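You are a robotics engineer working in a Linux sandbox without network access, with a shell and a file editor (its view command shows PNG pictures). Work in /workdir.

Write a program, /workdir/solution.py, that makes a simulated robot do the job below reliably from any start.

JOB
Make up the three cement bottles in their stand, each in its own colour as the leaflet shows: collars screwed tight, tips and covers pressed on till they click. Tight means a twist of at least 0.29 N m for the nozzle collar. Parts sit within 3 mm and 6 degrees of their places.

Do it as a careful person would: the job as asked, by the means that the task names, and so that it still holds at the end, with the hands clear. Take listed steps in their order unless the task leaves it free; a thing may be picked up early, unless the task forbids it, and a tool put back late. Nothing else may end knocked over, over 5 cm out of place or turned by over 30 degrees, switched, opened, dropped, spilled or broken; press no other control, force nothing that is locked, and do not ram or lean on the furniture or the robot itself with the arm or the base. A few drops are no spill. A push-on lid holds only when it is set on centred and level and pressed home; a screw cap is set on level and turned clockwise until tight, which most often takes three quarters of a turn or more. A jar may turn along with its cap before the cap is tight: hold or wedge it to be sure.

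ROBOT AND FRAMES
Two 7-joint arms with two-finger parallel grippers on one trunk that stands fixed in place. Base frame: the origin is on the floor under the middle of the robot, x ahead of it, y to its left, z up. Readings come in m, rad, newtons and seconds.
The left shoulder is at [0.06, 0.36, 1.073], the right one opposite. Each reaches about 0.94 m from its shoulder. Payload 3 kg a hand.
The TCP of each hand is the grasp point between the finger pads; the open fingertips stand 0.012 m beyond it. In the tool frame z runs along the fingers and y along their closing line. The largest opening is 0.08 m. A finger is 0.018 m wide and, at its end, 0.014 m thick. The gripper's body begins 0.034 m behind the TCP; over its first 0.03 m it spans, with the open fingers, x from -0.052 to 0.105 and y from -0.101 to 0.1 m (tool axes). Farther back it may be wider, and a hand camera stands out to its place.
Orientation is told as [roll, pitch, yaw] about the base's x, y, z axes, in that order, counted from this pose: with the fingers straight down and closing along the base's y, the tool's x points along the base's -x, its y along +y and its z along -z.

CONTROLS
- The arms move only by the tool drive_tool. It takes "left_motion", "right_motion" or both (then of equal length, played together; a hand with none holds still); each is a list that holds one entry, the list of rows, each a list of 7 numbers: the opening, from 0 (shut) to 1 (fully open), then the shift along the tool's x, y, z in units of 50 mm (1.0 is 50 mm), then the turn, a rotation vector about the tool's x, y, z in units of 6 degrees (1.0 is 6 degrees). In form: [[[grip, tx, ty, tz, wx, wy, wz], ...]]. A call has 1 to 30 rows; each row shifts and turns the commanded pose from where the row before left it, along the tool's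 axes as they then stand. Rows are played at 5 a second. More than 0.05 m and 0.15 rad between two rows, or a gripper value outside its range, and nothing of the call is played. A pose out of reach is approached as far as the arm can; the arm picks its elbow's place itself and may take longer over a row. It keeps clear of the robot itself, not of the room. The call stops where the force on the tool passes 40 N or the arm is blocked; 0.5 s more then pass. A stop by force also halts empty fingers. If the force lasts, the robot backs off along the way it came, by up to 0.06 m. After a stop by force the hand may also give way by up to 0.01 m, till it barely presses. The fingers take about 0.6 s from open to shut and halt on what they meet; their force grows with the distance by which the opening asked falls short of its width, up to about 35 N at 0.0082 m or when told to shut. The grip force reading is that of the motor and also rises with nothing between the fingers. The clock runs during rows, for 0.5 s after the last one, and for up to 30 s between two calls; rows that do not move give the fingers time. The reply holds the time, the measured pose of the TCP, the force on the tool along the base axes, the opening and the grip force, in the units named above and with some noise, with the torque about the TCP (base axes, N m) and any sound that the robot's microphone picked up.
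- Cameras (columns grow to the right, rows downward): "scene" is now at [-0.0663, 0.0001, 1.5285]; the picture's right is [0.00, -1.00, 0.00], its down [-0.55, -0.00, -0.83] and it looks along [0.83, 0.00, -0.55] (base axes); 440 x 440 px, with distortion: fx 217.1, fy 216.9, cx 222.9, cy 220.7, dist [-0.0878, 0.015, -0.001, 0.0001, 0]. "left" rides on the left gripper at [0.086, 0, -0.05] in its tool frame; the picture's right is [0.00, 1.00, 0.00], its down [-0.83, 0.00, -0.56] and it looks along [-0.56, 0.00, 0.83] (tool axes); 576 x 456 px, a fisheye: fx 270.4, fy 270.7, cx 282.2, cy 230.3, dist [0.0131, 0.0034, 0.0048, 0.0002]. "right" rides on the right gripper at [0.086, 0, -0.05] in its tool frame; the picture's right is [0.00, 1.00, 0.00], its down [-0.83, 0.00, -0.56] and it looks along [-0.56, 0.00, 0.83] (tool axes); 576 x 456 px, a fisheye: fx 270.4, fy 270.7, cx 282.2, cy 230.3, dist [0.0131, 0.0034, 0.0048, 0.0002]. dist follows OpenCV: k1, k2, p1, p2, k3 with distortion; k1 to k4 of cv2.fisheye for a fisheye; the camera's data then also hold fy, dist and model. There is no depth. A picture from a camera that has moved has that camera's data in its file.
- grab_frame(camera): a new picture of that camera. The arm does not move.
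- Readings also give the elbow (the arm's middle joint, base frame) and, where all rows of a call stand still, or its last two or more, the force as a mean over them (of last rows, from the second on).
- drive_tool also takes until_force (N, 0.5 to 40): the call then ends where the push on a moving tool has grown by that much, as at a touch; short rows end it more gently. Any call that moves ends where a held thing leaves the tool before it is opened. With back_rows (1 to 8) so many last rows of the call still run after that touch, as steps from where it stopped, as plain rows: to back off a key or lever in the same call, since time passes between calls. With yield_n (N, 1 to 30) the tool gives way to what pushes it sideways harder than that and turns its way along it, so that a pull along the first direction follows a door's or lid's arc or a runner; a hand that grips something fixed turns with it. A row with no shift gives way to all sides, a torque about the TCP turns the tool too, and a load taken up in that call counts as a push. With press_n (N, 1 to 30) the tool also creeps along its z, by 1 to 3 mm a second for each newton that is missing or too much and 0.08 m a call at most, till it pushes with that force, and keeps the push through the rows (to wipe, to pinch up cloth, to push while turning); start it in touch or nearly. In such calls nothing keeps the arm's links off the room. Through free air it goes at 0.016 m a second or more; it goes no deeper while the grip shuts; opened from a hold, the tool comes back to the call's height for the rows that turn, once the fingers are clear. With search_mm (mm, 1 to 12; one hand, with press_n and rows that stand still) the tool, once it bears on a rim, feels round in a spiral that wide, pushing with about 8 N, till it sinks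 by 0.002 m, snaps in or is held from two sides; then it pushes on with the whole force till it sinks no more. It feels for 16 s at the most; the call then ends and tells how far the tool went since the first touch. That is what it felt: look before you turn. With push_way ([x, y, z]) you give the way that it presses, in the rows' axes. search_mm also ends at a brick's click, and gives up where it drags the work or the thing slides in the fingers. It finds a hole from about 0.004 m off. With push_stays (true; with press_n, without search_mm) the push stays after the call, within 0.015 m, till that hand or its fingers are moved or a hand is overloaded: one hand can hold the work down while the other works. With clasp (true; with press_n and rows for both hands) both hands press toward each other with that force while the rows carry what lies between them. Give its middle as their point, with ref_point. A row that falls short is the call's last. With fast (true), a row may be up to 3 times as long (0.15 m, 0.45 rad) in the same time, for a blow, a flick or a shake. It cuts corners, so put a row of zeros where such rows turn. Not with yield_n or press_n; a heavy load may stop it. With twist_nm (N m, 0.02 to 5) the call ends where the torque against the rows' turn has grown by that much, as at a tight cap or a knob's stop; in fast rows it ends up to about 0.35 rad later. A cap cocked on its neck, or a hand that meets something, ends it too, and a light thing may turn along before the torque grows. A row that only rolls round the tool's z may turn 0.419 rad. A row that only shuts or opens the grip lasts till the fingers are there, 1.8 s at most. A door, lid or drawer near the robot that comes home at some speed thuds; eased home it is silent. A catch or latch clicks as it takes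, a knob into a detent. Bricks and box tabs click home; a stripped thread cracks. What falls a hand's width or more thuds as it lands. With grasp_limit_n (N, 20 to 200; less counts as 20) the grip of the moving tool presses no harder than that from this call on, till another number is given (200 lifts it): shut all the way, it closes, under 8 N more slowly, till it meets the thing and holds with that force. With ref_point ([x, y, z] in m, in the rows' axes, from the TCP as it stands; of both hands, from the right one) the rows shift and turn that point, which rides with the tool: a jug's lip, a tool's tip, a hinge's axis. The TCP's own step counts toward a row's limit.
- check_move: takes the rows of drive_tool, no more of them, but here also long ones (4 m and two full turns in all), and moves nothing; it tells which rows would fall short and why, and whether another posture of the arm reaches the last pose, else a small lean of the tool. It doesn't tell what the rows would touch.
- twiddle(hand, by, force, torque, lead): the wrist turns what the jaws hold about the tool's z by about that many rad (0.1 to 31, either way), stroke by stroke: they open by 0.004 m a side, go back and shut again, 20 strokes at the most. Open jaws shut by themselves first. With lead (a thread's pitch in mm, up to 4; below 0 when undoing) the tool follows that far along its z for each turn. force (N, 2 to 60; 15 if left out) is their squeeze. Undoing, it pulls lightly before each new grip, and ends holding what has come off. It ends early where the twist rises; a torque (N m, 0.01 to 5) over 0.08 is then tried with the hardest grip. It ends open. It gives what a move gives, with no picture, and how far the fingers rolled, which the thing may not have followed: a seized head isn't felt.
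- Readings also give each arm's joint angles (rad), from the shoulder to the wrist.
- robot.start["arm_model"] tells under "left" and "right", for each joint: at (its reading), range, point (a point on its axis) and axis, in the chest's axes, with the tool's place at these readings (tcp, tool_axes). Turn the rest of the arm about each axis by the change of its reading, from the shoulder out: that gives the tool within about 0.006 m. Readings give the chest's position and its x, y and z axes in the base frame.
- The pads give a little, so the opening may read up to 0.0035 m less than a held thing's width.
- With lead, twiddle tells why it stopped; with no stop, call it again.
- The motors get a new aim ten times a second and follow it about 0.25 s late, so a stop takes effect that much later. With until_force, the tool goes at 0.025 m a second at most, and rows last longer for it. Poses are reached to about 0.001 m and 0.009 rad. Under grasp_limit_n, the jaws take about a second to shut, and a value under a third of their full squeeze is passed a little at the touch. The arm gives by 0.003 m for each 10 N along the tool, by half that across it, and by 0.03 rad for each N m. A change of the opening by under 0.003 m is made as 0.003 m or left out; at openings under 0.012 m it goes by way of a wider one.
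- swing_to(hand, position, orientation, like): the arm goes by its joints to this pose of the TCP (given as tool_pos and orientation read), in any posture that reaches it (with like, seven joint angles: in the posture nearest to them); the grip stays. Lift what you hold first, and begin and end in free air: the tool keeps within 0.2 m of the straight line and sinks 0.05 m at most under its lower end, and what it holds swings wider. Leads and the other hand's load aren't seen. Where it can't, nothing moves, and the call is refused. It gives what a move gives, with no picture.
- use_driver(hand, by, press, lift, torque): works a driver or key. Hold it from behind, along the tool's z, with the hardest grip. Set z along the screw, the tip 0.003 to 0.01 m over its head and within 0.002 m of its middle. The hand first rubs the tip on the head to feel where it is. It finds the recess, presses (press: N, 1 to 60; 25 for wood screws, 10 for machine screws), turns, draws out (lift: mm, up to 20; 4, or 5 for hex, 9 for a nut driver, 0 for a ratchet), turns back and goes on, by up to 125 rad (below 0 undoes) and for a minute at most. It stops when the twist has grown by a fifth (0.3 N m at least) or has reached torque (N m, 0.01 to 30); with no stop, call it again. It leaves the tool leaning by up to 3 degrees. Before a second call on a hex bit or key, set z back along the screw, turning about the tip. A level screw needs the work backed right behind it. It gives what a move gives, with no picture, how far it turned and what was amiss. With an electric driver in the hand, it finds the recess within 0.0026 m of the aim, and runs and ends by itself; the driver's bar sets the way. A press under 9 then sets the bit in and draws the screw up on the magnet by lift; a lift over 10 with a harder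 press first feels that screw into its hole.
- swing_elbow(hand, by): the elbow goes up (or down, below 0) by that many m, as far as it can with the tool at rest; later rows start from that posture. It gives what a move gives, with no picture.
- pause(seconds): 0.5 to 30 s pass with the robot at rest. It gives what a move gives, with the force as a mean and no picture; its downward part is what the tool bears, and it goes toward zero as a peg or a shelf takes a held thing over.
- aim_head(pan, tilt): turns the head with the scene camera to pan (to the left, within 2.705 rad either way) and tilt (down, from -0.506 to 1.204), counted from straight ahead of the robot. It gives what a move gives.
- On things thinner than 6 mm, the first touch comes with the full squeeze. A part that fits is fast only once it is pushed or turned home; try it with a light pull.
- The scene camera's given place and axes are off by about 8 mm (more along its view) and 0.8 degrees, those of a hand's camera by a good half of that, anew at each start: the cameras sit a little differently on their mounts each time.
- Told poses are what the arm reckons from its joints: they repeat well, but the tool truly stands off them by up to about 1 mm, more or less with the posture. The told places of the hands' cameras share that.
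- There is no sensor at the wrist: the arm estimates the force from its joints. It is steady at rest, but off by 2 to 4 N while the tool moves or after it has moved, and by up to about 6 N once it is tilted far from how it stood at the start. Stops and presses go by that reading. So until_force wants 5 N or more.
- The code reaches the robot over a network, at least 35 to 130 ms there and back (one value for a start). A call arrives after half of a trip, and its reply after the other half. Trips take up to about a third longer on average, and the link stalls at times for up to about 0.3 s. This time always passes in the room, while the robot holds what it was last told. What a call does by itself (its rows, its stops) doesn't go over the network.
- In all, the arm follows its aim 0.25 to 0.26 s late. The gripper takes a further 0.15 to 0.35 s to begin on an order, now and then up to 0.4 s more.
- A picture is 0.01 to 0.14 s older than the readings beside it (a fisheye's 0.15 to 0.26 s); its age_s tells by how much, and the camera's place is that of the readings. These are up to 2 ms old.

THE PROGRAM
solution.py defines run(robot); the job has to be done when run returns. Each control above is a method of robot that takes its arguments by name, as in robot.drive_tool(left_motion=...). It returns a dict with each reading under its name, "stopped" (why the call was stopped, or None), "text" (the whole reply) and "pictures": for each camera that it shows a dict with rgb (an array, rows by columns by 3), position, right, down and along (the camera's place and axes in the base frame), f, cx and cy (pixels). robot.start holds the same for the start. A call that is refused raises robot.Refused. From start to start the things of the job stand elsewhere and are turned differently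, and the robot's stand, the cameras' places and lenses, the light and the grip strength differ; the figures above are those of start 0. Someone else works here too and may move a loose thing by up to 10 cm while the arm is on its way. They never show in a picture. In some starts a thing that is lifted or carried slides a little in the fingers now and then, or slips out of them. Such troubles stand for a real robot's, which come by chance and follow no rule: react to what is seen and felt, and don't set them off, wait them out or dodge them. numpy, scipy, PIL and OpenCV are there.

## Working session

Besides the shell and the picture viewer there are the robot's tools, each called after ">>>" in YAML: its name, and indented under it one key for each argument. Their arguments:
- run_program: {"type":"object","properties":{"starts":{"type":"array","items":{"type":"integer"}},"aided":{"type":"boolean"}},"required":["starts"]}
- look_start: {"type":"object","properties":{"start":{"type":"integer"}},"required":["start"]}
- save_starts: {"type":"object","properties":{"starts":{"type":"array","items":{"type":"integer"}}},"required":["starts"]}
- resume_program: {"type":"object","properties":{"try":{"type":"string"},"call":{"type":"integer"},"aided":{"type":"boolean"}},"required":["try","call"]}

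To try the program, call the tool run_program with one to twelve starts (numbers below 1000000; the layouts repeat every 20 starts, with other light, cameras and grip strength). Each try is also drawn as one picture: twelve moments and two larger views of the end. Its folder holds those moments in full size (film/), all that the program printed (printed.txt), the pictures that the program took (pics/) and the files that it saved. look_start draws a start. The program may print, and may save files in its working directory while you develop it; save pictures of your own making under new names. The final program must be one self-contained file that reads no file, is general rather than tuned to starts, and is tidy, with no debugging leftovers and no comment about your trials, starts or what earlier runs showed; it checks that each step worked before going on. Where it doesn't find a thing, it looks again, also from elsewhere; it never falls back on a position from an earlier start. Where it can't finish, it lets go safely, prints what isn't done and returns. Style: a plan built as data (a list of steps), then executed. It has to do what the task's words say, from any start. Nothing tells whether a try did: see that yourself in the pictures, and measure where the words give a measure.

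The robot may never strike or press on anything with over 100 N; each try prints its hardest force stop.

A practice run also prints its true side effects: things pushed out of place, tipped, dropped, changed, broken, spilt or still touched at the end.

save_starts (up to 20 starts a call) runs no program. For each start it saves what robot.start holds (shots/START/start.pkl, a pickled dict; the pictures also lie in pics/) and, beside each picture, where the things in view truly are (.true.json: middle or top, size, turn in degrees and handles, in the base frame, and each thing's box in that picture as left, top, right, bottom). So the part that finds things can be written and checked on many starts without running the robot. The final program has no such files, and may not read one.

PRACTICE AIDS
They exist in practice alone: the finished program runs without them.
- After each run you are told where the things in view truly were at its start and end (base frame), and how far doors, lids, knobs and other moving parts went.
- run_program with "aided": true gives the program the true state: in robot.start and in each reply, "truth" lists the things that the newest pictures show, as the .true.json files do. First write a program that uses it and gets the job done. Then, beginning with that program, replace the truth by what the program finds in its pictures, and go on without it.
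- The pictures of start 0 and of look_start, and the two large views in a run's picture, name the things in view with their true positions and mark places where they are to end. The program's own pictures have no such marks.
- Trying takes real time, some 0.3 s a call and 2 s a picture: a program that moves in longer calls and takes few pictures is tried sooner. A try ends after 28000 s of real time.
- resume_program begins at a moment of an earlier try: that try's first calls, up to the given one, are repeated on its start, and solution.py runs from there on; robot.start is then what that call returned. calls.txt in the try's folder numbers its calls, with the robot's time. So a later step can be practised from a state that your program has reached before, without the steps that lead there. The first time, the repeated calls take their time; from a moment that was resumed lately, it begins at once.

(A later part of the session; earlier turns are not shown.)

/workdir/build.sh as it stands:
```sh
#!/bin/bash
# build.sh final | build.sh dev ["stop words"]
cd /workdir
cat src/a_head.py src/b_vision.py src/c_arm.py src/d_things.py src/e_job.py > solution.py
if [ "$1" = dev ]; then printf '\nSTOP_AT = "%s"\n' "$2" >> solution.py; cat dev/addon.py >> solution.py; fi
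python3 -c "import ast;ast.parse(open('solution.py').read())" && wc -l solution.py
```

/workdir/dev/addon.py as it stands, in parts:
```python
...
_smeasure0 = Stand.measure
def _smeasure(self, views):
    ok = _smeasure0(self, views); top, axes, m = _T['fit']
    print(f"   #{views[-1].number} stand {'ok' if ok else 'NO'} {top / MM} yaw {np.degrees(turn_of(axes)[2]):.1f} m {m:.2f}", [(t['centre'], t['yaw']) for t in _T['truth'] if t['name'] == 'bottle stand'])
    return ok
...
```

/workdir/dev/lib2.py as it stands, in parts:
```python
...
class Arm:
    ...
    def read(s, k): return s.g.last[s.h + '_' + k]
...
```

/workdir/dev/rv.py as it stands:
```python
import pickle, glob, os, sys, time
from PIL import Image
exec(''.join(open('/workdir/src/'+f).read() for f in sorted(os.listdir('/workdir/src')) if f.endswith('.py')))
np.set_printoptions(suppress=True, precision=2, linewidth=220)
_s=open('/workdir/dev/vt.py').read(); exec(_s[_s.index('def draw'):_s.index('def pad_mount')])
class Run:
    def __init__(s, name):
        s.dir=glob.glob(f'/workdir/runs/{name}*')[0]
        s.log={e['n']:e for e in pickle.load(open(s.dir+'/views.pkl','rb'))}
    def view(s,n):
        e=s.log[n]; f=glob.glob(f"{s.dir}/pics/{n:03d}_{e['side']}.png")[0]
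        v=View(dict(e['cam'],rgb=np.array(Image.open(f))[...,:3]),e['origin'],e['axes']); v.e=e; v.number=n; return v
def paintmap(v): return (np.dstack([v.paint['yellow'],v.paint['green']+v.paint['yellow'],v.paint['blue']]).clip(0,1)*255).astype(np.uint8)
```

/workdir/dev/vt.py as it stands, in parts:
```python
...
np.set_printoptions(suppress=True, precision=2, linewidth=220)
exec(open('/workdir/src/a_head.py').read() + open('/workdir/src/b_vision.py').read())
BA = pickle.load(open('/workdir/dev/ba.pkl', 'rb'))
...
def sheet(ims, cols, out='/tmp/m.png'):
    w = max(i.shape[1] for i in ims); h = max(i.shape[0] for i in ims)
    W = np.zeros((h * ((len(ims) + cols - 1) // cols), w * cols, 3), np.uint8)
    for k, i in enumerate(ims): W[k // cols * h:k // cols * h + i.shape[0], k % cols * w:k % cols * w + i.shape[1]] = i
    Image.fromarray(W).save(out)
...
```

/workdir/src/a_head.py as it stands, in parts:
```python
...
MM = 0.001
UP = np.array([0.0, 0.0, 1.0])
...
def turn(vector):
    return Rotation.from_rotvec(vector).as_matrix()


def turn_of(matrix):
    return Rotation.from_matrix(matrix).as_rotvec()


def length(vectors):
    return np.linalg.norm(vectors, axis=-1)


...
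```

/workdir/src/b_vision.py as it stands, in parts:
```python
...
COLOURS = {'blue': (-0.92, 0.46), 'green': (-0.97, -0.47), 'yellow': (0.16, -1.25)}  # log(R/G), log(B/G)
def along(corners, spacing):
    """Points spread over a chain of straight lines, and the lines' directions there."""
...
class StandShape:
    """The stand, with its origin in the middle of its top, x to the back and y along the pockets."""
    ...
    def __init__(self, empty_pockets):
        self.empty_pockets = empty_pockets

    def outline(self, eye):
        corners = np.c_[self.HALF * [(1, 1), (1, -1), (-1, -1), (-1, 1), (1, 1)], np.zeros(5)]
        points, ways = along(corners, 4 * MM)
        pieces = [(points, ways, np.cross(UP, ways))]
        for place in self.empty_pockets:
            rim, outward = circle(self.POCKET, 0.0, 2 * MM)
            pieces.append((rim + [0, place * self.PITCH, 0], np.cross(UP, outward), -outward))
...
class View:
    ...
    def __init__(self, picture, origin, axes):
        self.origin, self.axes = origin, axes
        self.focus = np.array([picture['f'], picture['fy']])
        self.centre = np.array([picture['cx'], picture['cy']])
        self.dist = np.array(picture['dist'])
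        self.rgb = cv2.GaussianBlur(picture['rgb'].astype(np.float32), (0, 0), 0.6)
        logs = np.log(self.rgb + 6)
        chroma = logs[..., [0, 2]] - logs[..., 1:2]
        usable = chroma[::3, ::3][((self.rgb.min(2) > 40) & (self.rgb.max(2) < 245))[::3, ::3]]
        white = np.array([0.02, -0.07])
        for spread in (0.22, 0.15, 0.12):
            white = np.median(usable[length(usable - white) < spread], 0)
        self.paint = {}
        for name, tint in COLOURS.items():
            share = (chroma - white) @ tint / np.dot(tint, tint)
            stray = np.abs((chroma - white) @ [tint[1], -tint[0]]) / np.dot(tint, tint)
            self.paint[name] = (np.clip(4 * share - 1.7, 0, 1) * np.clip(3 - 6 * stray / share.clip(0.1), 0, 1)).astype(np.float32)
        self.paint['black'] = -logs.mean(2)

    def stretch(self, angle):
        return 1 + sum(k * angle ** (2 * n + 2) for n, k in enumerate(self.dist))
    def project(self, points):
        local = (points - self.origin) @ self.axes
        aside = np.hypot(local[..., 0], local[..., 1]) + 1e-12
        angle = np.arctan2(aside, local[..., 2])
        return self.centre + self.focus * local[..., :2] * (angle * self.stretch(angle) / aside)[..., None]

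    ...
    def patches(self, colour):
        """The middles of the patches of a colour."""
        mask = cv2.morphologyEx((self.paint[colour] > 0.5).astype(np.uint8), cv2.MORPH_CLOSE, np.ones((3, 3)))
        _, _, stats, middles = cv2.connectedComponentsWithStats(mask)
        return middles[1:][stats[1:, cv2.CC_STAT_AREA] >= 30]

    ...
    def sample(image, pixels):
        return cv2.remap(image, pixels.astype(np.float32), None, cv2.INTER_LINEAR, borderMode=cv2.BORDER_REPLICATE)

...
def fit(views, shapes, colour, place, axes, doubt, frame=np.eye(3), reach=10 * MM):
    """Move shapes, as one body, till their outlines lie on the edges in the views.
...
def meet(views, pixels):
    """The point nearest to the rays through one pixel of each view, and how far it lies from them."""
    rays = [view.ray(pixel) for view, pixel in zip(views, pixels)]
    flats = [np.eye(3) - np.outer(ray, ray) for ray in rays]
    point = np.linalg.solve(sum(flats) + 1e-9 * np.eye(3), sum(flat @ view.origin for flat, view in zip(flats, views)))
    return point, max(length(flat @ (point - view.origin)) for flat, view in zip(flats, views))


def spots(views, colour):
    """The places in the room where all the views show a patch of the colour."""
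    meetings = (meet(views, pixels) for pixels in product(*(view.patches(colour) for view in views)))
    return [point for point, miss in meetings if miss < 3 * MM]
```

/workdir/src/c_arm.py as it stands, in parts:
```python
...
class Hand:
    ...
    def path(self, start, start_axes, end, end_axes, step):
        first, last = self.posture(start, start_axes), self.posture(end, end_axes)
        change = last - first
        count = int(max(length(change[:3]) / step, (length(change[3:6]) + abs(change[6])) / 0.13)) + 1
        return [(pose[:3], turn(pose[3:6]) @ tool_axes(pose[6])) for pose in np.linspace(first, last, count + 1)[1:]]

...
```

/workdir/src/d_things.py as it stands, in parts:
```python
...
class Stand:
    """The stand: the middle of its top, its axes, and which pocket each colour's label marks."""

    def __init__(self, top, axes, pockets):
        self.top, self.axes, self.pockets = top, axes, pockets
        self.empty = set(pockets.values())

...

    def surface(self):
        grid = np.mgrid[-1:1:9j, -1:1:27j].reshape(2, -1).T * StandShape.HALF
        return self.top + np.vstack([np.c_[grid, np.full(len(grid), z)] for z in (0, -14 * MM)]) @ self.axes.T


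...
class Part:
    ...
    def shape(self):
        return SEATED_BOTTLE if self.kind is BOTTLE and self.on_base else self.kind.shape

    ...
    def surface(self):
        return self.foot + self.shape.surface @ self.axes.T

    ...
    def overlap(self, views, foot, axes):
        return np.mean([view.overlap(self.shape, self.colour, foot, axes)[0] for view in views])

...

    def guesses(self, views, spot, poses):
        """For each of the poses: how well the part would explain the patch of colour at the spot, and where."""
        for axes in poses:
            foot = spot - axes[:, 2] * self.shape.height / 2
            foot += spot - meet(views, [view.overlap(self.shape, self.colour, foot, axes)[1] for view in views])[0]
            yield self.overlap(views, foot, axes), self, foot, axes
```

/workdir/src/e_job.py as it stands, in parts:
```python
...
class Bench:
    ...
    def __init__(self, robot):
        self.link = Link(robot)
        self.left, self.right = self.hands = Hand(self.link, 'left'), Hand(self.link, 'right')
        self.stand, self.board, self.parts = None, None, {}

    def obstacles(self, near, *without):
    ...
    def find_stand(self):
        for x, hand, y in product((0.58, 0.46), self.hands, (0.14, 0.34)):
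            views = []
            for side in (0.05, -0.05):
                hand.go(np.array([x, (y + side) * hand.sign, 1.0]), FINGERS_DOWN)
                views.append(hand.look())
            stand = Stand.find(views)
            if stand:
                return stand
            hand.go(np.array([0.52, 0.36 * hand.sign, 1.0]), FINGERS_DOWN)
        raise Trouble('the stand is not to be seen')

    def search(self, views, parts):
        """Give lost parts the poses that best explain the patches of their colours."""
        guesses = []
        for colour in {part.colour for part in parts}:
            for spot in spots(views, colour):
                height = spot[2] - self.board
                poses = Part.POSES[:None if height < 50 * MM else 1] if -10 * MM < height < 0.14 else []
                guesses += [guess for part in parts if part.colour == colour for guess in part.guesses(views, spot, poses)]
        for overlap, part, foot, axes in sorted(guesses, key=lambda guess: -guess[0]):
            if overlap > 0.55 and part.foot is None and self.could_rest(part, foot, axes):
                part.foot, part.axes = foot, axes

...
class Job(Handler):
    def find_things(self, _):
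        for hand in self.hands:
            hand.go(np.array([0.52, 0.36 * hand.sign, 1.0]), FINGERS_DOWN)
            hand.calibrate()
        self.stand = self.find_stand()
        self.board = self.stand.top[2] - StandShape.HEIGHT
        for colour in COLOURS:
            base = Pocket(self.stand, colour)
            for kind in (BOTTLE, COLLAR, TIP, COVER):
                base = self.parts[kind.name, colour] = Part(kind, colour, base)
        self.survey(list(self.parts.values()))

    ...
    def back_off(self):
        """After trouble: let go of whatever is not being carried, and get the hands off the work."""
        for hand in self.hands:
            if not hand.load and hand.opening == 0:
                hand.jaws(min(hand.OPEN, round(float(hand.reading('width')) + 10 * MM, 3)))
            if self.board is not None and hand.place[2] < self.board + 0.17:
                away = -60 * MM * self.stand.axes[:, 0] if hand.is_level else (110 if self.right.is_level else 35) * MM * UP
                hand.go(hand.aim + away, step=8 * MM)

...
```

View /tmp/m.png

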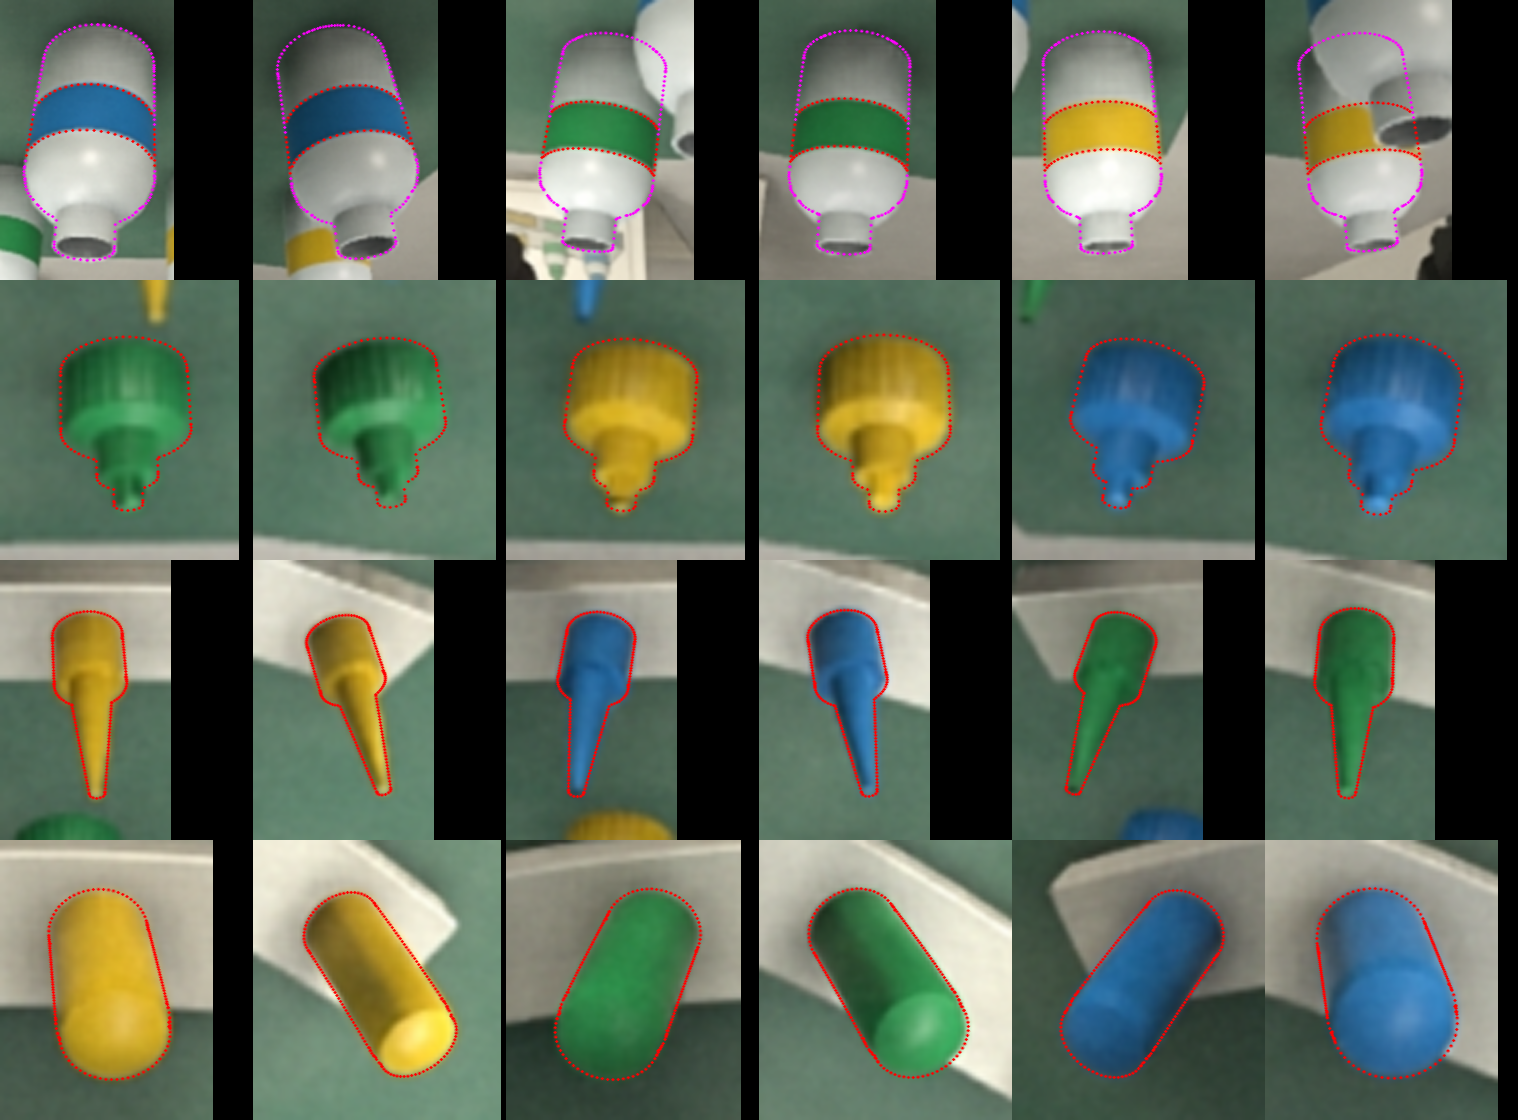

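```bash
cd /workdir; head -16 runs/026_start0/calls.txt | cut -c1-200; ls runs/026_start0/pics | grep png | head -12
```

```text
1 1.6 s drive_tool
2 2.7 s pause
3 2.7 s grab_frame
4 4.1 s drive_tool
5 5.1 s pause
6 5.2 s grab_frame
7 7.2 s drive_tool
8 8.2 s pause
9 8.3 s grab_frame
10 9.6 s drive_tool
11 10.7 s pause
12 10.7 s grab_frame
13 13.8 s drive_tool
14 15.5 s drive_tool
15 16.5 s pause
16 16.6 s grab_frame
000_left.png
000_right.png
000_scene.png
003_left.png
007_right.png
010_left.png
014_left.png
019_left.png
022_left.png
027_right.png
031_right.png
036_right.png
```

```bash
cd /workdir; python3 - <<'E'
s=open('/workdir/dev/rv.py').read()
s=s.replace("    def view(s,n):\n        e=s.log[n]; f=glob.glob(f\"{s.dir}/pics/{n:03d}_{e['side']}.png\")[0]\n","""        fs=sorted((f for f in glob.glob(s.dir+'/pics/*.png') if not os.path.basename(f).startswith('000') and 'scene' not in f),key=lambda f:int(os.path.basename(f).split('_')[0]))
        s.files=dict(zip(s.log,fs[len(fs)-len(s.log):] if len(fs)>=len(s.log) else fs))
        if len(fs)!=len(s.log): print('pictures',len(fs),'log',len(s.log))
    def view(s,n):
        e=s.log[n]; f=s.files[n]
""")
open('/workdir/dev/rv.py','w').write(s)
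exec(open('/workdir/dev/rv.py').read())
r=Run('026'); ns=list(r.log); print(ns[:12])
V=[r.view(n) for n in ns[2:4]]
for c in COLOURS: print(c,[len(v.patches(c)) for v in V],[ (p*1000).round().tolist() for p in spots(V,c) if 0.7<p[2]<0.8 and p[0]<0.9])
sheet([v.rgb.astype(np.uint8) for v in V]+[paintmap(v) for v in V],2)
E
```

```text
[3, 6, 9, 12, 16, 19, 23, 26, 30, 33, 37, 40]
blue [4, 5] [[685.0, -287.0, 749.0], [713.0, 381.0, 758.0], [720.0, 155.0, 742.0], [834.0, -303.0, 735.0]]
green [4, 4] [[685.0, -236.0, 749.0], [753.0, -281.0, 748.0], [833.0, -183.0, 735.0], [805.0, 330.0, 756.0]]
yellow [4, 4] [[686.0, -188.0, 744.0], [719.0, -15.0, 746.0], [835.0, -244.0, 734.0], [803.0, 432.0, 760.0]]
```

View /tmp/m.png

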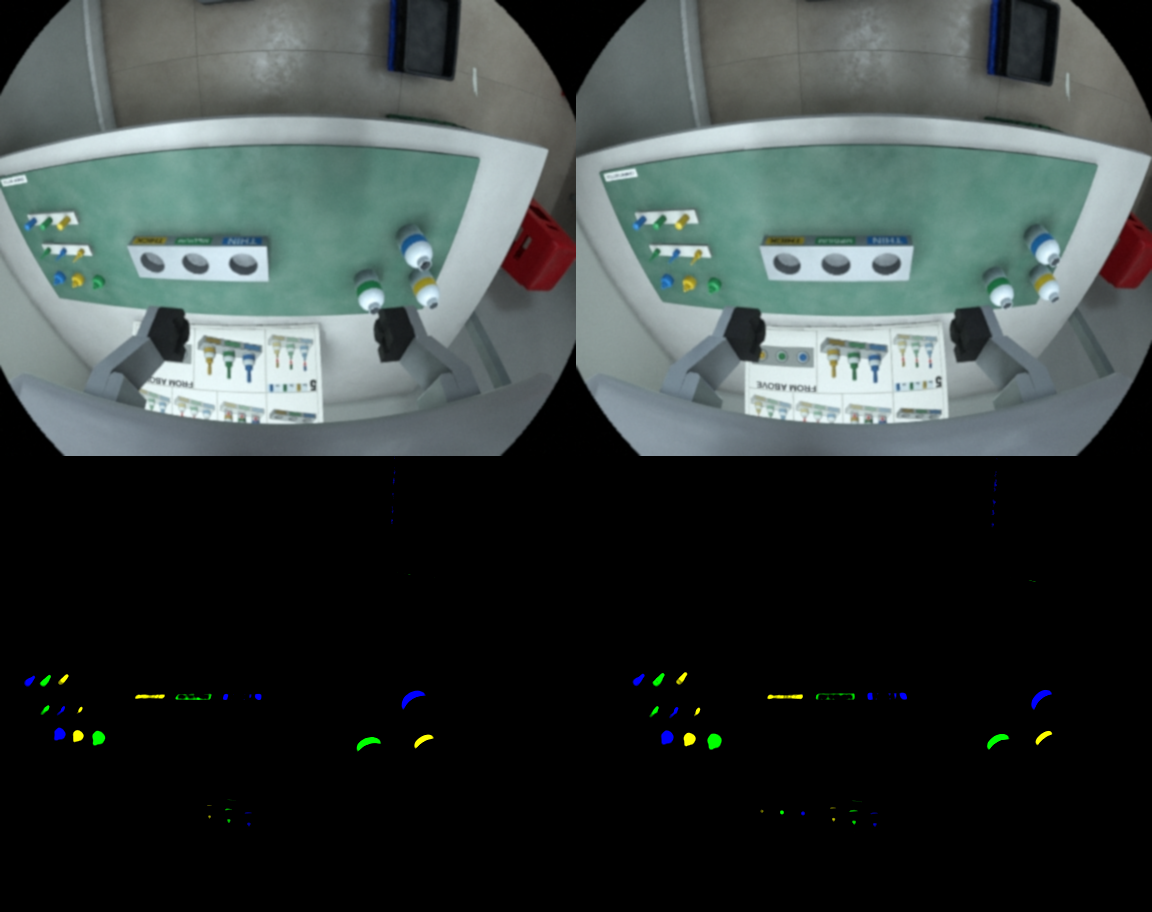

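```bash
cd /workdir; python3 - <<'E'
s=open('/workdir/src/b_vision.py').read()
s=s.replace("""        self.paint['black'] = -logs.mean(2)
""","""        self.paint['black'] = -logs.mean(2)
        self.paint['grey'] = np.clip(2 - length(cv2.GaussianBlur(chroma, (0, 0), 1) - white) / 0.1, 0, 1).astype(np.float32)
""")
s=s.replace("if miss < 3 * MM]","if miss < 4 * MM]")
s+='''def painted(views, colour, points):
    """The share of the points that show the colour."""
    return np.mean([view.sample(view.paint[colour], view.project(points)[None]) for view in views])


'''
open('/workdir/src/b_vision.py','w').write(s)
s=open('/workdir/src/d_things.py').read()
a=s.index("    def __init__(self, top, axes, pockets):"); b=s.index("    def surface(self):\n        grid")
s=s[:a]+'''    def __init__(self, top, yaw):
        self.top, self.axes = top, turn(UP * yaw)
        self.pockets, self.empty = {}, {-1, 0, 1}

    @classmethod
    def find(cls, views):
        """The stand, if a grey patch in the views has its outline and its three labels."""
        for spot in spots(views, 'grey'):
            stand = max((cls(spot, yaw) for yaw in np.radians(np.arange(-60, 61, 2))),
                        key=lambda stand: painted(views, 'grey', stand.surface()))
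            if painted(views, 'grey', stand.surface()) > 0.6 and stand.measure(views, 0.7) and stand.read_labels(views):
                return stand
        return None

    def read_labels(self, views):
        label = np.mgrid[-34:-34:1j, -32:32:33j, -24:-4:9j].reshape(3, -1).T * MM
        for colour in COLOURS:
            shares = [painted(views, colour, self.top + (label + [0, index * StandShape.PITCH, 0]) @ self.axes.T)
                      for index in (-1, 0, 1)]
            if max(shares) > 0.02:
                self.pockets[colour] = int(np.argmax(shares)) - 1
        return len(set(self.pockets.values())) == 3

    def measure(self, views, needed=0.45):
        """Correct the pose by the views; returns whether they show the stand there."""
        top, axes, matched = fit(views, [StandShape(self.empty)], None, self.top, self.axes,
                                 [5 * MM] * 3 + [1e-5, 1e-5, 0.05])
        if matched > needed:
            self.top, self.axes = top, axes
        return matched > needed

'''+s[b:]
open('/workdir/src/d_things.py','w').write(s)
s=open('/workdir/src/e_job.py').read()
s=s.replace("product((0.58, 0.46), self.hands","product((0.6, 0.68, 0.5), self.hands")
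open('/workdir/src/e_job.py','w').write(s)
s=open('/workdir/dev/addon.py').read()
s=s.replace("def _smeasure(self, views):\n    ok = _smeasure0(self, views)","def _smeasure(self, views, *a):\n    ok = _smeasure0(self, views, *a)")
open('/workdir/dev/addon.py','w').write(s)
exec(open('/workdir/dev/rv.py').read())
r=Run('026'); ns=list(r.log)
for k in range(2,18,2):
    V=[r.view(n) for n in ns[k:k+2]]
    t=time.time(); st=Stand.find(V)
    print(V[0].e['place'],[(p*1000).round().tolist() for p in spots(V,'grey') if 0.7<p[2]<0.8][:4], st and (st.top/MM,np.degrees(turn_of(st.axes)),st.pockets),time.time()-t)
V=[r.view(n) for n in ns[2:4]]
sheet([np.dstack([v.paint['grey']*255]*3).astype(np.uint8) for v in V],2)
E
```

```text
[0.58 0.19 1.  ] [[684.0, -227.0, 725.0], [777.0, 56.0, 726.0], [754.0, -227.0, 728.0]] (array([756.8 ,  56.44, 753.27]), array([ 0.  , -0.  ,  0.26]), {'blue': 1, 'green': 0, 'yellow': -1}) 3.202726125717163
[0.58 0.39 1.  ] [[771.0, -261.0, 708.0], [764.0, 65.0, 744.0], [718.0, 385.0, 785.0], [801.0, 438.0, 742.0]] (array([759.17,  54.75, 751.94]), array([0.  , 0.  , 0.33]), {'blue': 1, 'green': 0, 'yellow': -1}) 5.2641990184783936
[ 0.58 -0.19  1.  ] [[689.0, -236.0, 712.0], [767.0, 49.0, 737.0], [755.0, -235.0, 723.0]] (array([756.03,  54.6 , 753.32]), array([ 0.  ,  0.  , -0.09]), {'blue': 1, 'green': 0, 'yellow': -1}) 1.554246425628662
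[ 0.58 -0.39  1.  ] [[686.0, -236.0, 718.0], [756.0, 37.0, 751.0], [757.0, -236.0, 722.0]] None 0.5453972816467285
[0.46 0.19 1.  ] [[688.0, -232.0, 724.0]] None 0.3366518020629883
[0.46 0.39 1.  ] [[684.0, -227.0, 728.0], [760.0, -234.0, 725.0], [708.0, 387.0, 795.0]] None 2.7768473625183105
[ 0.46 -0.19  1.  ] [[595.0, -312.0, 729.0], [687.0, -236.0, 722.0]] None 1.2504172325134277
[ 0.46 -0.39  1.  ] [[690.0, -235.0, 719.0]] None 0.28701233863830566
```

View /tmp/m.png

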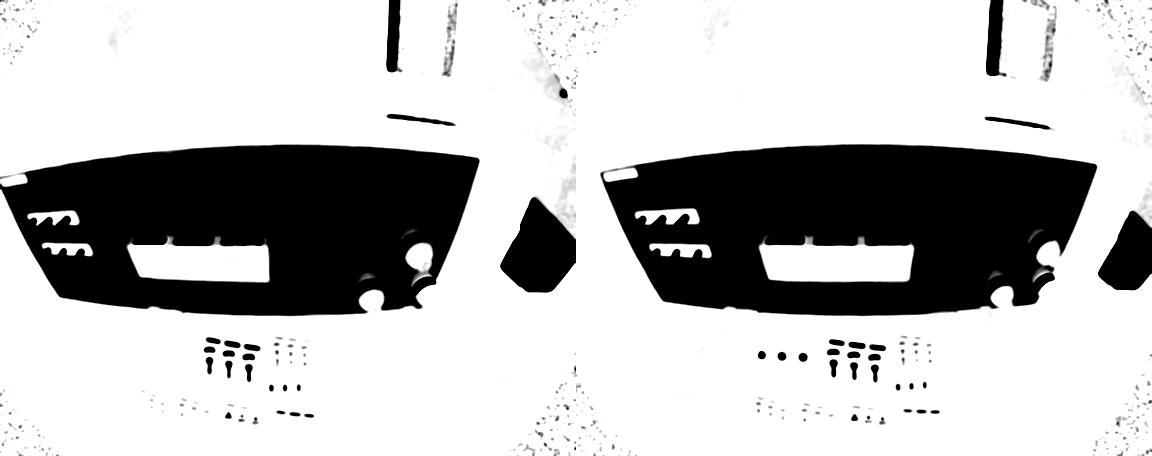

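```bash
cd /workdir; python3 - <<'E'
s=open('/workdir/src/b_vision.py').read()
s=s.replace("""        self.paint['grey'] = np.clip(2 - length(cv2.GaussianBlur(chroma, (0, 0), 1) - white) / 0.1, 0, 1).astype(np.float32)
""","""        self.paint['grey'] = np.clip(2 - length(chroma - white) / 0.1, 0, 1).astype(np.float32) * (self.rgb.max(2) > 25)
""")
s=s.replace("""        self.empty_pockets = empty_pockets

    def outline(self, eye):
        corners = np.c_[self.HALF * [(1, 1), (1, -1), (-1, -1), (-1, 1), (1, 1)], np.zeros(5)]
        points, ways = along(corners, 4 * MM)
        pieces = [(points, ways, np.cross(UP, ways))]
""","""        self.empty_pockets = empty_pockets
        corners = np.c_[self.HALF * [(1, 1), (1, -1), (-1, -1), (-1, 1), (1, 1)], np.zeros(5)]
        self.edge, self.ways = along(corners, 4 * MM)
        self.rings, self.painted = np.array([self.edge - 4 * MM * UP, self.edge]), [True]

    def outline(self, eye):
        pieces = [(self.edge, self.ways, np.cross(UP, self.ways))]
""")
s=s.replace('''def painted(views, colour, points):''','''def overlap(views, shape, colour, place, axes):
    return np.mean([view.overlap(shape, colour, place, axes)[0] for view in views])


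def lay_on(views, shape, colour, spot, axes):
    """Centre a shape with these axes on the patch of colour at a spot; returns how well it covers it, and its place."""
    place = spot - axes @ shape.rings.mean((0, 1))
    place = place + spot - meet(views, [view.overlap(shape, colour, place, axes)[1] for view in views])[0]
    return overlap(views, shape, colour, place, axes), place


def painted(views, colour, points):''')
open('/workdir/src/b_vision.py','w').write(s)
s=open('/workdir/src/d_things.py').read()
a=s.index("        for spot in spots(views, 'grey'):"); b=s.index("    def read_labels")
s=s[:a]+'''        shape = StandShape(())
        for spot in spots(views, 'grey'):
            yaws = np.radians(np.arange(-60, 61, 3))
            guesses = [(*lay_on(views, shape, 'grey', spot, turn(UP * yaw)), yaw) for yaw in yaws]
            share, top, yaw = max(guesses, key=lambda guess: guess[0])
            stand = cls(top, yaw)
            if share > 0.5 and stand.measure(views, 0.7) and stand.read_labels(views):
                return stand
        return None

'''+s[b:]
s=s.replace("return np.mean([view.overlap(self.shape, self.colour, foot, axes)[0] for view in views])","return overlap(views, self.shape, self.colour, foot, axes)")
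a=s.index("\n    def guesses(self")
s=s[:a]+"\n\n"
open('/workdir/src/d_things.py','w').write(s)
s=open('/workdir/src/e_job.py').read()
s=s.replace("""                guesses += [guess for part in parts if part.colour == colour for guess in part.guesses(views, spot, poses)]
        for overlap, part, foot, axes in sorted(guesses, key=lambda guess: -guess[0]):
            if overlap > 0.55""","""                guesses += [(*lay_on(views, part.shape, colour, spot, axes), axes, part)
                            for part, axes in product(parts, poses) if part.colour == colour]
        for share, foot, axes, part in sorted(guesses, key=lambda guess: -guess[0]):
            if share > 0.55""")
s=s.replace("""        self.stand, self.board, self.parts = None, None, {}
""","""        self.stand, self.parts = None, {}

    @property
    def board(self):
        return self.stand.top[2] - StandShape.HEIGHT
""").replace("        self.board = self.stand.top[2] - StandShape.HEIGHT\n","").replace("if self.board is not None and","if self.stand and")
open('/workdir/src/e_job.py','w').write(s)
exec(open('/workdir/dev/rv.py').read())
r=Run('026'); ns=list(r.log)
_f=fit
def fit(*a,**k):
    o=_f(*a,**k); print('    guess',a[3]/MM,o[2]); return o
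for k in range(2,10,2):
    V=[r.view(n) for n in ns[k:k+2]]
    t=time.time(); st=Stand.find(V)
    print(V[0].e['place'],len(spots(V,'grey')), st and (st.top/MM,np.degrees(turn_of(st.axes)),st.pockets),time.time()-t)
E
./build.sh dev "set the blue collar"
```

```text
    guess [ 376.41  199.84 1282.08] 0.0
    guess [ 479.35  108.77 1078.1 ] 0.0
    guess [757.78  57.53 753.45] 1.0
[0.58 0.19 1.  ] 12 (array([756.5 ,  56.52, 753.61]), array([ 0.  , -0.  ,  0.26]), {'blue': 1, 'green': 0, 'yellow': -1}) 4.778006315231323
    guess [ 411.94  393.43 1222.62] 0.0
    guess [ 393.5   393.74 1231.99] 0.0
    guess [ 465.37  294.92 1101.72] 0.0
    guess [756.77  57.59 755.95] 1.0
[0.58 0.39 1.  ] 17 (array([759.05,  54.86, 752.08]), array([0.  , 0.  , 0.33]), {'blue': 1, 'green': 0, 'yellow': -1}) 7.100155830383301
    guess [754.69  51.74 755.62] 1.0
[ 0.58 -0.19  1.  ] 5 (array([755.82,  54.47, 753.55]), array([ 0.  ,  0.  , -0.09]), {'blue': 1, 'green': 0, 'yellow': -1}) 0.5472407341003418
    guess [754.91  51.45 756.16] 1.0
    guess [ 504.26 -278.41 1056.8 ] 0.0
[ 0.58 -0.39  1.  ] 4 None 2.2096540927886963
1258 solution.py
```

>>> run_program:
  starts: [0]
  aided: true

```text
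start 0: the program ran to its end; ended at 601 s after 543 calls; force stops 0; side effects: none; picture: runs/027_start0/film.png
truly, at the start (base frame, m): blue-banded bottle middle [0.72, 0.385, 0.766], turned -90.0 degrees; green-banded bottle middle [0.81, 0.33, 0.766], turned -90.0 degrees; yellow-banded bottle middle [0.81, 0.435, 0.766], turned -90.0 degrees; nozzle collar middle [0.83, -0.305, 0.743], turned -90.0 degrees; dispensing tip middle [0.75, -0.235, 0.752], turned -90.0 degrees; tip cover middle [0.68, -0.285, 0.75], turned -90.0 degrees; nozzle collar middle [0.83, -0.185, 0.743], turned -90.0 degrees; dispensing tip middle [0.75, -0.285, 0.752], turned -90.0 degrees; tip cover middle [0.68, -0.235, 0.75], turned -90.0 degrees; nozzle collar middle [0.83, -0.245, 0.743], turned -90.0 degrees; dispensing tip middle [0.75, -0.185, 0.752], turned -90.0 degrees; tip cover middle [0.68, -0.185, 0.75], turned -90.0 degrees; bottle stand middle [0.755, 0.055, 0.742], turned -90.0 degrees; cement bottle board middle [0.75, 0.055, 0.73], turned -90.0 degrees
truly, at the end (base frame, m): blue-banded bottle middle [0.646, 0.055, 0.766], turned -120.0 degrees; green-banded bottle middle [0.756, 0.056, 0.772], turned -90.0 degrees; yellow-banded bottle middle [0.755, -0.019, 0.772], turned -120.0 degrees; nozzle collar middle [0.83, -0.305, 0.743], turned -90.0 degrees; dispensing tip middle [0.75, -0.235, 0.752], turned -90.0 degrees; tip cover middle [0.68, -0.285, 0.75], turned -90.0 degrees; nozzle collar middle [0.756, 0.056, 0.823], turned -29.0 degrees; dispensing tip middle [0.75, -0.285, 0.752], turned -90.0 degrees; tip cover middle [0.68, -0.235, 0.75], turned -90.0 degrees; nozzle collar middle [0.755, -0.019, 0.823], turned -165.0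 degrees; dispensing tip middle [0.75, -0.185, 0.752], turned -90.0 degrees; tip cover middle [0.68, -0.185, 0.75], turned -90.0 degrees; bottle stand middle [0.755, 0.055, 0.742], turned -90.0 degrees
0.6] tilt 0.3/1 yaw -165.0 | fit err [ 1.2  1.  -1.7] tilt 3.0/1 yaw -165.0
   #489 load False d [-0.3  0.1  0.3] rot [-0.  -0.1  0. ] m 0.43 iou 0.79 w 25.6 | prior err [ 1.3  0.9 -1.5] tilt 0.2/3 yaw -165.0 | fit err [ 1.7  1.  -1.6] tilt 0.1/3 yaw -165.0
   #499 yellow collar ok [755.4 -19.2 807.5] moved 1.2 m 0.95 iou 0.81 err [ 0.2 -0.3 -0.7] tilt 0.6/0 yaw -165.0
== #499 t=548 real 815 cpu 57: screw the yellow collar down
   #508 yellow collar ok [755.4 -19.2 806.8] moved 0.7 m 0.90 iou 0.87 err [ 0.5 -0.1 -1.4] tilt 0.5/0 yaw -165.0
   #508 yellow bottle NO [755.3 -18.4 733.7] moved 0.9 m 0.43 iou 0.17 err [ 0.2 -0.2 -0.3] tilt 1.2/0 yaw -120.0
screw the yellow collar down: the yellow collar is not to be seen on its bottle
   #516 yellow collar ok [755.  -19.5 807.4] moved 0.8 m 0.92 iou 0.86 err [ 0.  -0.5 -0.9] tilt 0.2/0 yaw -165.0
   #516 yellow bottle NO [754.9 -18.4 734. ] moved 1.3 m 0.42 iou 0.17 err [-0.1 -0.3 -0. ] tilt 1.4/0 yaw -120.0
screw the yellow collar down: the yellow collar is not to be seen on its bottle
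   #524 yellow collar ok [755.2 -19.  806.6] moved 1.0 m 0.98 iou 0.88 err [ 0.2 -0.  -1.6] tilt 0.2/0 yaw -165.0
   #524 yellow bottle NO [754.5 -17.7 732.5] moved 2.3 m 0.46 iou 0.17 err [ 0.2  0.2 -1.5] tilt 2.0/0 yaw -120.0
screw the yellow collar down: the yellow collar is not to be seen on its bottle
   #532 yellow collar ok [755.5 -19.  806.4] moved 0.3 m 0.89 iou 0.88 err [ 0.6  0.1 -1.8] tilt 0.6/0 yaw -165.0
   #532 yellow bottle NO [754.9 -17.8 733.5] moved 1.6 m 0.46 iou 0.17 err [ 0.2 -0.1 -0.5] tilt 1.9/0 yaw -120.0
screw the yellow collar down: the yellow collar is not to be seen on its bottle
   #540 yellow collar ok [755.3 -19.  806.8] moved 0.5 m 0.93 iou 0.87 err [ 0.3 -0.  -1.4] tilt 0.2/0 yaw -165.0
   #540 yellow bottle NO [755.4 -18.3 733.9] moved 1.1 m 0.44 iou 0.17 err [ 0.1 -0.2 -0.1] tilt 1.5/0 yaw -120.0
screw the yellow collar down: the yellow collar is not to be seen on its bottle
== #540 t=592 real 875 cpu 62: let go
== #541 t=595 real 877 cpu 62: clear the hands
== #543 t=601 real 882 cpu 62: clear the hands
Not done: stand the blue bottle in its pocket; set the blue collar on its bottle; screw the blue collar down; screw the green collar down; screw the yellow collar down; tighten the blue collar; tighten the green collar; tighten the yellow collar; press the blue tip on; press the green tip on; press the yellow tip on; press the blue cover on; press the green cover on; press the yellow cover on
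```

```bash
cd /workdir; head -90 runs/027_start0/printed.txt | cut -c1-240; ls runs/027_start0/pics | wc -l
```

```text
== #0 t=0 real 0 cpu 1: find the stand and the parts
   #12 stand NO [ 366.8  197.5 1299.8] yaw -27.0 m 0.00 [([0.755, 0.055, 0.742], -90.0)]
   #12 stand ok [756.8  56.1 753.3] yaw 0.2 m 1.00 [([0.755, 0.055, 0.742], -90.0)]
   #21 search cpu 2.4
      found blue collar [ 827.9 -304.9  729.3] iou 0.87 err [-2.1  0.1  1.1] tilt 0.0/0 yaw -90.0
      found blue cover [ 680.  -284.6  738.9] iou 0.62 err [-0.   0.4  2.9] tilt 0.0/0 yaw -90.0
      found green collar [ 828.7 -185.6  728.9] iou 0.86 err [-1.3 -0.6  0.6] tilt 0.0/0 yaw -90.0
      found green tip [ 749.5 -284.9  737.1] iou 0.64 err [-0.5  0.1  1.5] tilt 0.0/0 yaw -90.0
      found yellow collar [ 829.4 -245.6  727.8] iou 0.76 err [-0.6 -0.6 -0.5] tilt 0.0/0 yaw -90.0
   #30 search cpu 0.4
      found blue bottle [720.2 386.1 730.4] iou 0.58 err [0.2 1.1 2.4] tilt 0.0/0 yaw -90.0
      found green bottle [810.4 330.6 728.7] iou 0.77 err [0.4 0.6 0.7] tilt 0.0/0 yaw -90.0
      found yellow bottle [808.3 434.9 730. ] iou 0.66 err [-1.7 -0.1  2. ] tilt 0.0/0 yaw -90.0
   #39 search cpu 0.9
      found blue tip [ 747.7 -233.3  738.4] iou 0.59 err [-2.3  1.7  2.8] tilt 0.0/0 yaw -90.0
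      found green cover [ 678.9 -233.6  738.5] iou 0.71 err [-1.1  1.4  2.5] tilt 0.0/0 yaw -90.0
      found yellow cover [ 678.9 -184.1  737.9] iou 0.66 err [-1.1  0.9  1.9] tilt 0.0/0 yaw -90.0
   #48 search cpu 0.2
      not found yellow tip [([0.75, -0.235, 0.752], 0, -90.0), ([0.75, -0.285, 0.752], 0, -90.0), ([0.75, -0.185, 0.752], 0, -90.0)]
   #57 search cpu 0.2
      not found yellow tip [([0.75, -0.235, 0.752], 0, -90.0), ([0.75, -0.285, 0.752], 0, -90.0), ([0.75, -0.185, 0.752], 0, -90.0)]
   #66 search cpu 0.0
      not found yellow tip [([0.75, -0.235, 0.752], 0, -90.0), ([0.75, -0.285, 0.752], 0, -90.0), ([0.75, -0.185, 0.752], 0, -90.0)]
   #75 search cpu 0.2
      found yellow tip [ 749.  -184.6  736.7] iou 0.60 err [-1.   0.4  1.1] tilt 0.0/0 yaw -90.0
== #75 t=96 real 123 cpu 13: stand the blue bottle in its pocket
   grasp blue bottle left cost 0.00 yaw 0 lean 0 cam 0.00 goal 0 cpu 0.6
   #85 blue bottle ok [719.8 385.2 727.8] moved 2.8 m 0.83 iou 0.84 err [-0.4 -0.  -0.2] tilt 0.5/0 yaw -90.0
   grasp blue bottle left cost 0.00 yaw 0 lean 0 cam 0.00 goal 0 cpu 0.7
   #104 load False d [0.  0.3 0.2] rot [-0.6  0.3 -0. ] m 0.69 iou 0.89 w 41.2 | prior err [-0.7 -0.5 -0.2] tilt 0.6/0 yaw -90.0 | fit err [-0.6 -0.5 -0.4] tilt 0.2/0 yaw -90.0
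   #111 stand ok [755.9  54.7 754.1] yaw 0.3 m 0.85 [([0.755, 0.055, 0.742], -90.0)]
   #111 load False d [0.1 0.4 0.3] rot [-0.7  0.4 -0. ] m 0.70 iou 0.84 w 41.2 | prior err [-0.6 -0.5 -0.6] tilt 0.3/1 yaw -106.0 | fit err [-0.4 -0.5 -0.9] tilt 1.1/1 yaw -106.0
   #120 load False d [0.2 0.3 0.3] rot [-0.5  0.5 -0. ] m 0.68 iou 0.87 w 41.2 | prior err [-0.3  0.5 -0.6] tilt 0.2/1 yaw -105.0 | fit err [-0.2  0.4 -1. ] tilt 0.9/1 yaw -105.0
   #121 drive_tool stopped in row 4 (left hand): the force on the tool changed by as much as was asked; the commanded pose now lies on the row's line, as far along as the tool got ['stopped in row 4 (left hand): the force on the tool change
stand the blue bottle in its pocket: the blue bottle stopped 20 mm short of the floor of its pocket
   #128 stand ok [755.7  54.9 753.9] yaw 0.3 m 0.86 [([0.755, 0.055, 0.742], -90.0)]
   #128 load False d [0.1 0.3 0.2] rot [-0.6  0.3 -0. ] m 0.71 iou 0.84 w 41.2 | prior err [-0.3 -0.2 -0.6] tilt 0.2/0 yaw -105.0 | fit err [-0.2 -0.3 -0.9] tilt 0.6/0 yaw -105.0
   #134 load False d [0.2 0.3 0.3] rot [-0.5  0.5 -0. ] m 0.67 iou 0.86 w 41.2 | prior err [-0.7 -0.1 -0.1] tilt 0.2/0 yaw -105.0 | fit err [-0.6 -0.2 -0.4] tilt 0.6/0 yaw -105.0
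   #135 drive_tool stopped in row 4 (left hand): the force on the tool changed by as much as was asked; the commanded pose now lies on the row's line, as far along as the tool got ['stopped in row 4 (left hand): the force on the tool change
stand the blue bottle in its pocket: the blue bottle stopped 20 mm short of the floor of its pocket
   #142 stand ok [755.9  54.6 754. ] yaw 0.2 m 0.84 [([0.755, 0.055, 0.742], -90.0)]
   #142 load False d [-0.2  0.3  0.5] rot [-0.5  0.4 -0. ] m 0.71 iou 0.85 w 41.2 | prior err [ 0.  -0.2 -0.1] tilt 0.3/1 yaw -105.0 | fit err [ 0.4 -0.4 -0.6] tilt 0.8/1 yaw -105.0
   #147 load False d [0.2 0.3 0.2] rot [-0.6  0.4 -0. ] m 0.68 iou 0.85 w 41.2 | prior err [-0.4 -0.5 -0.4] tilt 0.1/1 yaw -105.0 | fit err [-0.4 -0.6 -0.6] tilt 0.8/1 yaw -105.0
   #148 drive_tool stopped in row 4 (left hand): the force on the tool changed by as much as was asked; the commanded pose now lies on the row's line, as far along as the tool got ['stopped in row 4 (left hand): the force on the tool change
stand the blue bottle in its pocket: the blue bottle stopped 20 mm short of the floor of its pocket
   #155 stand ok [756.   54.7 754. ] yaw 0.3 m 0.85 [([0.755, 0.055, 0.742], -90.0)]
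   #155 load False d [0.1 0.4 0.2] rot [-0.6  0.3 -0. ] m 0.69 iou 0.84 w 41.2 | prior err [-0.4 -0.2 -0.3] tilt 0.1/1 yaw -105.0 | fit err [-0.3 -0.3 -0.5] tilt 0.8/1 yaw -105.0
   #160 load False d [0.2 0.3 0.3] rot [-0.5  0.5 -0. ] m 0.66 iou 0.86 w 41.2 | prior err [-0.4 -0.3 -0.6] tilt 0.1/1 yaw -105.0 | fit err [-0.3 -0.4 -0.9] tilt 0.8/1 yaw -105.0
   #161 drive_tool stopped in row 4 (left hand): the force on the tool changed by as much as was asked; the commanded pose now lies on the row's line, as far along as the tool got ['stopped in row 4 (left hand): the force on the tool change
stand the blue bottle in its pocket: the blue bottle stopped 19 mm short of the floor of its pocket
   #168 stand ok [755.9  54.8 753.8] yaw 0.3 m 0.86 [([0.755, 0.055, 0.742], -90.0)]
   #168 load False d [-0.2  0.3  0.4] rot [-0.6  0.3 -0. ] m 0.73 iou 0.85 w 41.2 | prior err [-0.2 -0.1 -0.4] tilt 0.1/1 yaw -105.0 | fit err [ 0.1 -0.2 -0.9] tilt 0.7/1 yaw -105.0
   #173 load False d [0.1 0.2 0.3] rot [-0.5  0.4 -0. ] m 0.66 iou 0.85 w 41.2 | prior err [-0.3 -0.2 -0.2] tilt 0.1/1 yaw -105.0 | fit err [-0.2 -0.3 -0.5] tilt 0.7/1 yaw -105.0
   #174 drive_tool stopped in row 4 (left hand): the force on the tool changed by as much as was asked; the commanded pose now lies on the row's line, as far along as the tool got ['stopped in row 4 (left hand): the force on the tool change
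stand the blue bottle in its pocket: the blue bottle stopped 20 mm short of the floor of its pocket
== #174 t=194 real 290 cpu 22: let go
== #175 t=196 real 293 cpu 22: clear the hands
   #178 drive_tool stopped in row 8 (left hand): the force on the tool changed by as much as was asked; the commanded pose now lies on the row's line, as far along as the tool got ['stopped in row 8 (left hand): the force on the tool change
== #183 t=211 real 315 cpu 23: stand the green bottle in its pocket
   grasp green bottle left cost 0.06 yaw -30 lean 0 cam 0.00 goal 0 cpu 0.8
   #191 green bottle ok [809.9 329.8 728.1] moved 1.1 m 0.83 iou 0.84 err [-0.3 -0.1  0.1] tilt 0.5/0 yaw -90.0
   grasp green bottle left cost 0.05 yaw -30 lean 0 cam 0.00 goal 0 cpu 0.9
   #210 load False d [-0.1 -0.2  0.9] rot [0.  0.3 0. ] m 0.72 iou 0.91 w 41.2 | prior err [-0.6 -0.2  0.6] tilt 0.5/0 yaw -90.0 | fit err [-0.5 -0.4 -0.3] tilt 0.2/0 yaw -90.0
   #217 stand ok [755.4  54.4 754.5] yaw 0.4 m 0.77 [([0.755, 0.055, 0.742], -90.0)]
   #217 load False d [-0.  -0.2  0.8] rot [0.  0.2 0. ] m 0.74 iou 0.88 w 41.2 | prior err [-0.6  0.3 -0.3] tilt 0.1/0 yaw -90.0 | fit err [-0.5  0.  -1.1] tilt 0.1/0 yaw -90.0
   #226 load False d [ 0.2 -0.2  0.9] rot [0.  0.5 0. ] m 0.71 iou 0.88 w 41.2 | prior err [-0.5 -0.2  0.5] tilt 0.1/0 yaw -90.0 | fit err [-0.4 -0.4 -0.4] tilt 0.5/0 yaw -90.0
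   #227 drive_tool stopped in row 7 (left hand): the force on the tool changed by as much as was asked; the commanded pose now lies on the row's line, as far along as the tool got ['stopped in row 7 (left hand): the force on the tool change
   #237 green bottle ok [755.6  54.1 734.4] moved 0.7 m 0.60 iou 0.68 err [-0.4  0.4  0.3] tilt 1.6/0 yaw -90.0
== #237 t=267 real 408 cpu 28: stand the yellow bottle in its pocket
   grasp yellow bottle left cost 0.03 yaw 0 lean 0 cam 0.00 goal 0 cpu 0.6
   #245 yellow bottle ok [810.5 435.2 727.7] moved 3.3 m 0.74 iou 0.76 err [ 0.1  0.  -0.4] tilt 0.7/0 yaw -90.0
   grasp yellow bottle left cost 0.01 yaw 0 lean 0 cam 0.00 goal 0 cpu 0.7
   #261 load False d [0.7 0.  0.5] rot [-0.2  0.5 -0. ] m 0.71 iou 0.85 w 41.2 | prior err [ 0.1 -0.2 -0.2] tilt 0.6/0 yaw -90.0 | fit err [-0.3 -0.3 -0.6] tilt 0.3/0 yaw -90.0
   #270 stand ok [754.9  54.9 754.6] yaw 0.2 m 0.78 [([0.755, 0.055, 0.742], -90.0)]
   #270 load False d [ 0.5 -0.   0.6] rot [-0.2  0.5 -0. ] m 0.73 iou 0.84 w 41.2 | prior err [-0.1 -0.1 -0.9] tilt 0.2/1 yaw -120.0 | fit err [-0.3 -0.1 -1.6] tilt 0.4/1 yaw -120.0
   #278 load False d [ 0.7 -0.2  0.7] rot [-0.   0.8 -0. ] m 0.67 iou 0.86 w 41.2 | prior err [-0.3  0.1 -0.1] tilt 0.2/1 yaw -120.0 | fit err [-0.5  0.  -0.9] tilt 0.7/1 yaw -120.0
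   #279 drive_tool stopped in row 7 (left hand): the force on the tool changed by as much as was asked; the commanded pose now lies on the row's line, as far along as the tool got ['stopped in row 7 (left hand): the force on the tool change
   #289 yellow bottle ok [755.5 -19.6 733.9] moved 0.3 m 0.62 iou 0.63 err [-0.  -0.4 -0.1] tilt 0.9/0 yaw -120.0
== #289 t=322 real 500 cpu 33: set the green collar on its bottle
   grasp green collar right cost 0.37 yaw -30 lean 14 cam -0.25 goal 0 cpu 0.6
   #299 green collar ok [ 829.6 -184.8  727.6] moved 1.8 m 0.89 iou 0.93 err [-0.3  0.2 -0.7] tilt 0.2/0 yaw -90.0
   #299 search cpu 0.1
      not found blue cover [([0.68, -0.285, 0.75], 0, -90.0), ([0.68, -0.235, 0.75], 0, -90.0), ([0.68, -0.185, 0.75], 0, -90.0)]
   #299 search cpu 0.1
      not found green cover [([0.68, -0.285, 0.75], 0, -90.0), ([0.68, -0.235, 0.75], 0, -90.0), ([0.68, -0.185, 0.75], 0, -90.0)]
   #299 search cpu 0.1
      not found yellow cover [([0.68, -0.285, 0.75], 0, -90.0), ([0.68, -0.235, 0.75], 0, -90.0), ([0.68, -0.185, 0.75], 0, -90.0)]
   grasp green collar right cost 0.34 yaw -30 lean 14 cam -0.25 goal 0 cpu 0.6
   #317 load True d [-0.5 -0.1 -1.5] rot [ 1.3  1.  -0.3] m 0.56 iou 0.85 w 25.6 | prior err [-0.7  0.4 -2.2] tilt 0.3/1 yaw -89.0 | fit err [-0.2  0.4 -0.6] tilt 1.4/1 yaw -89.0
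   #324 green bottle ok [755.4  54.8 733.2] moved 1.4 m 0.68 iou 0.65 err [-0.1  0.7 -0.8] tilt 0.7/0 yaw -90.0
210
```

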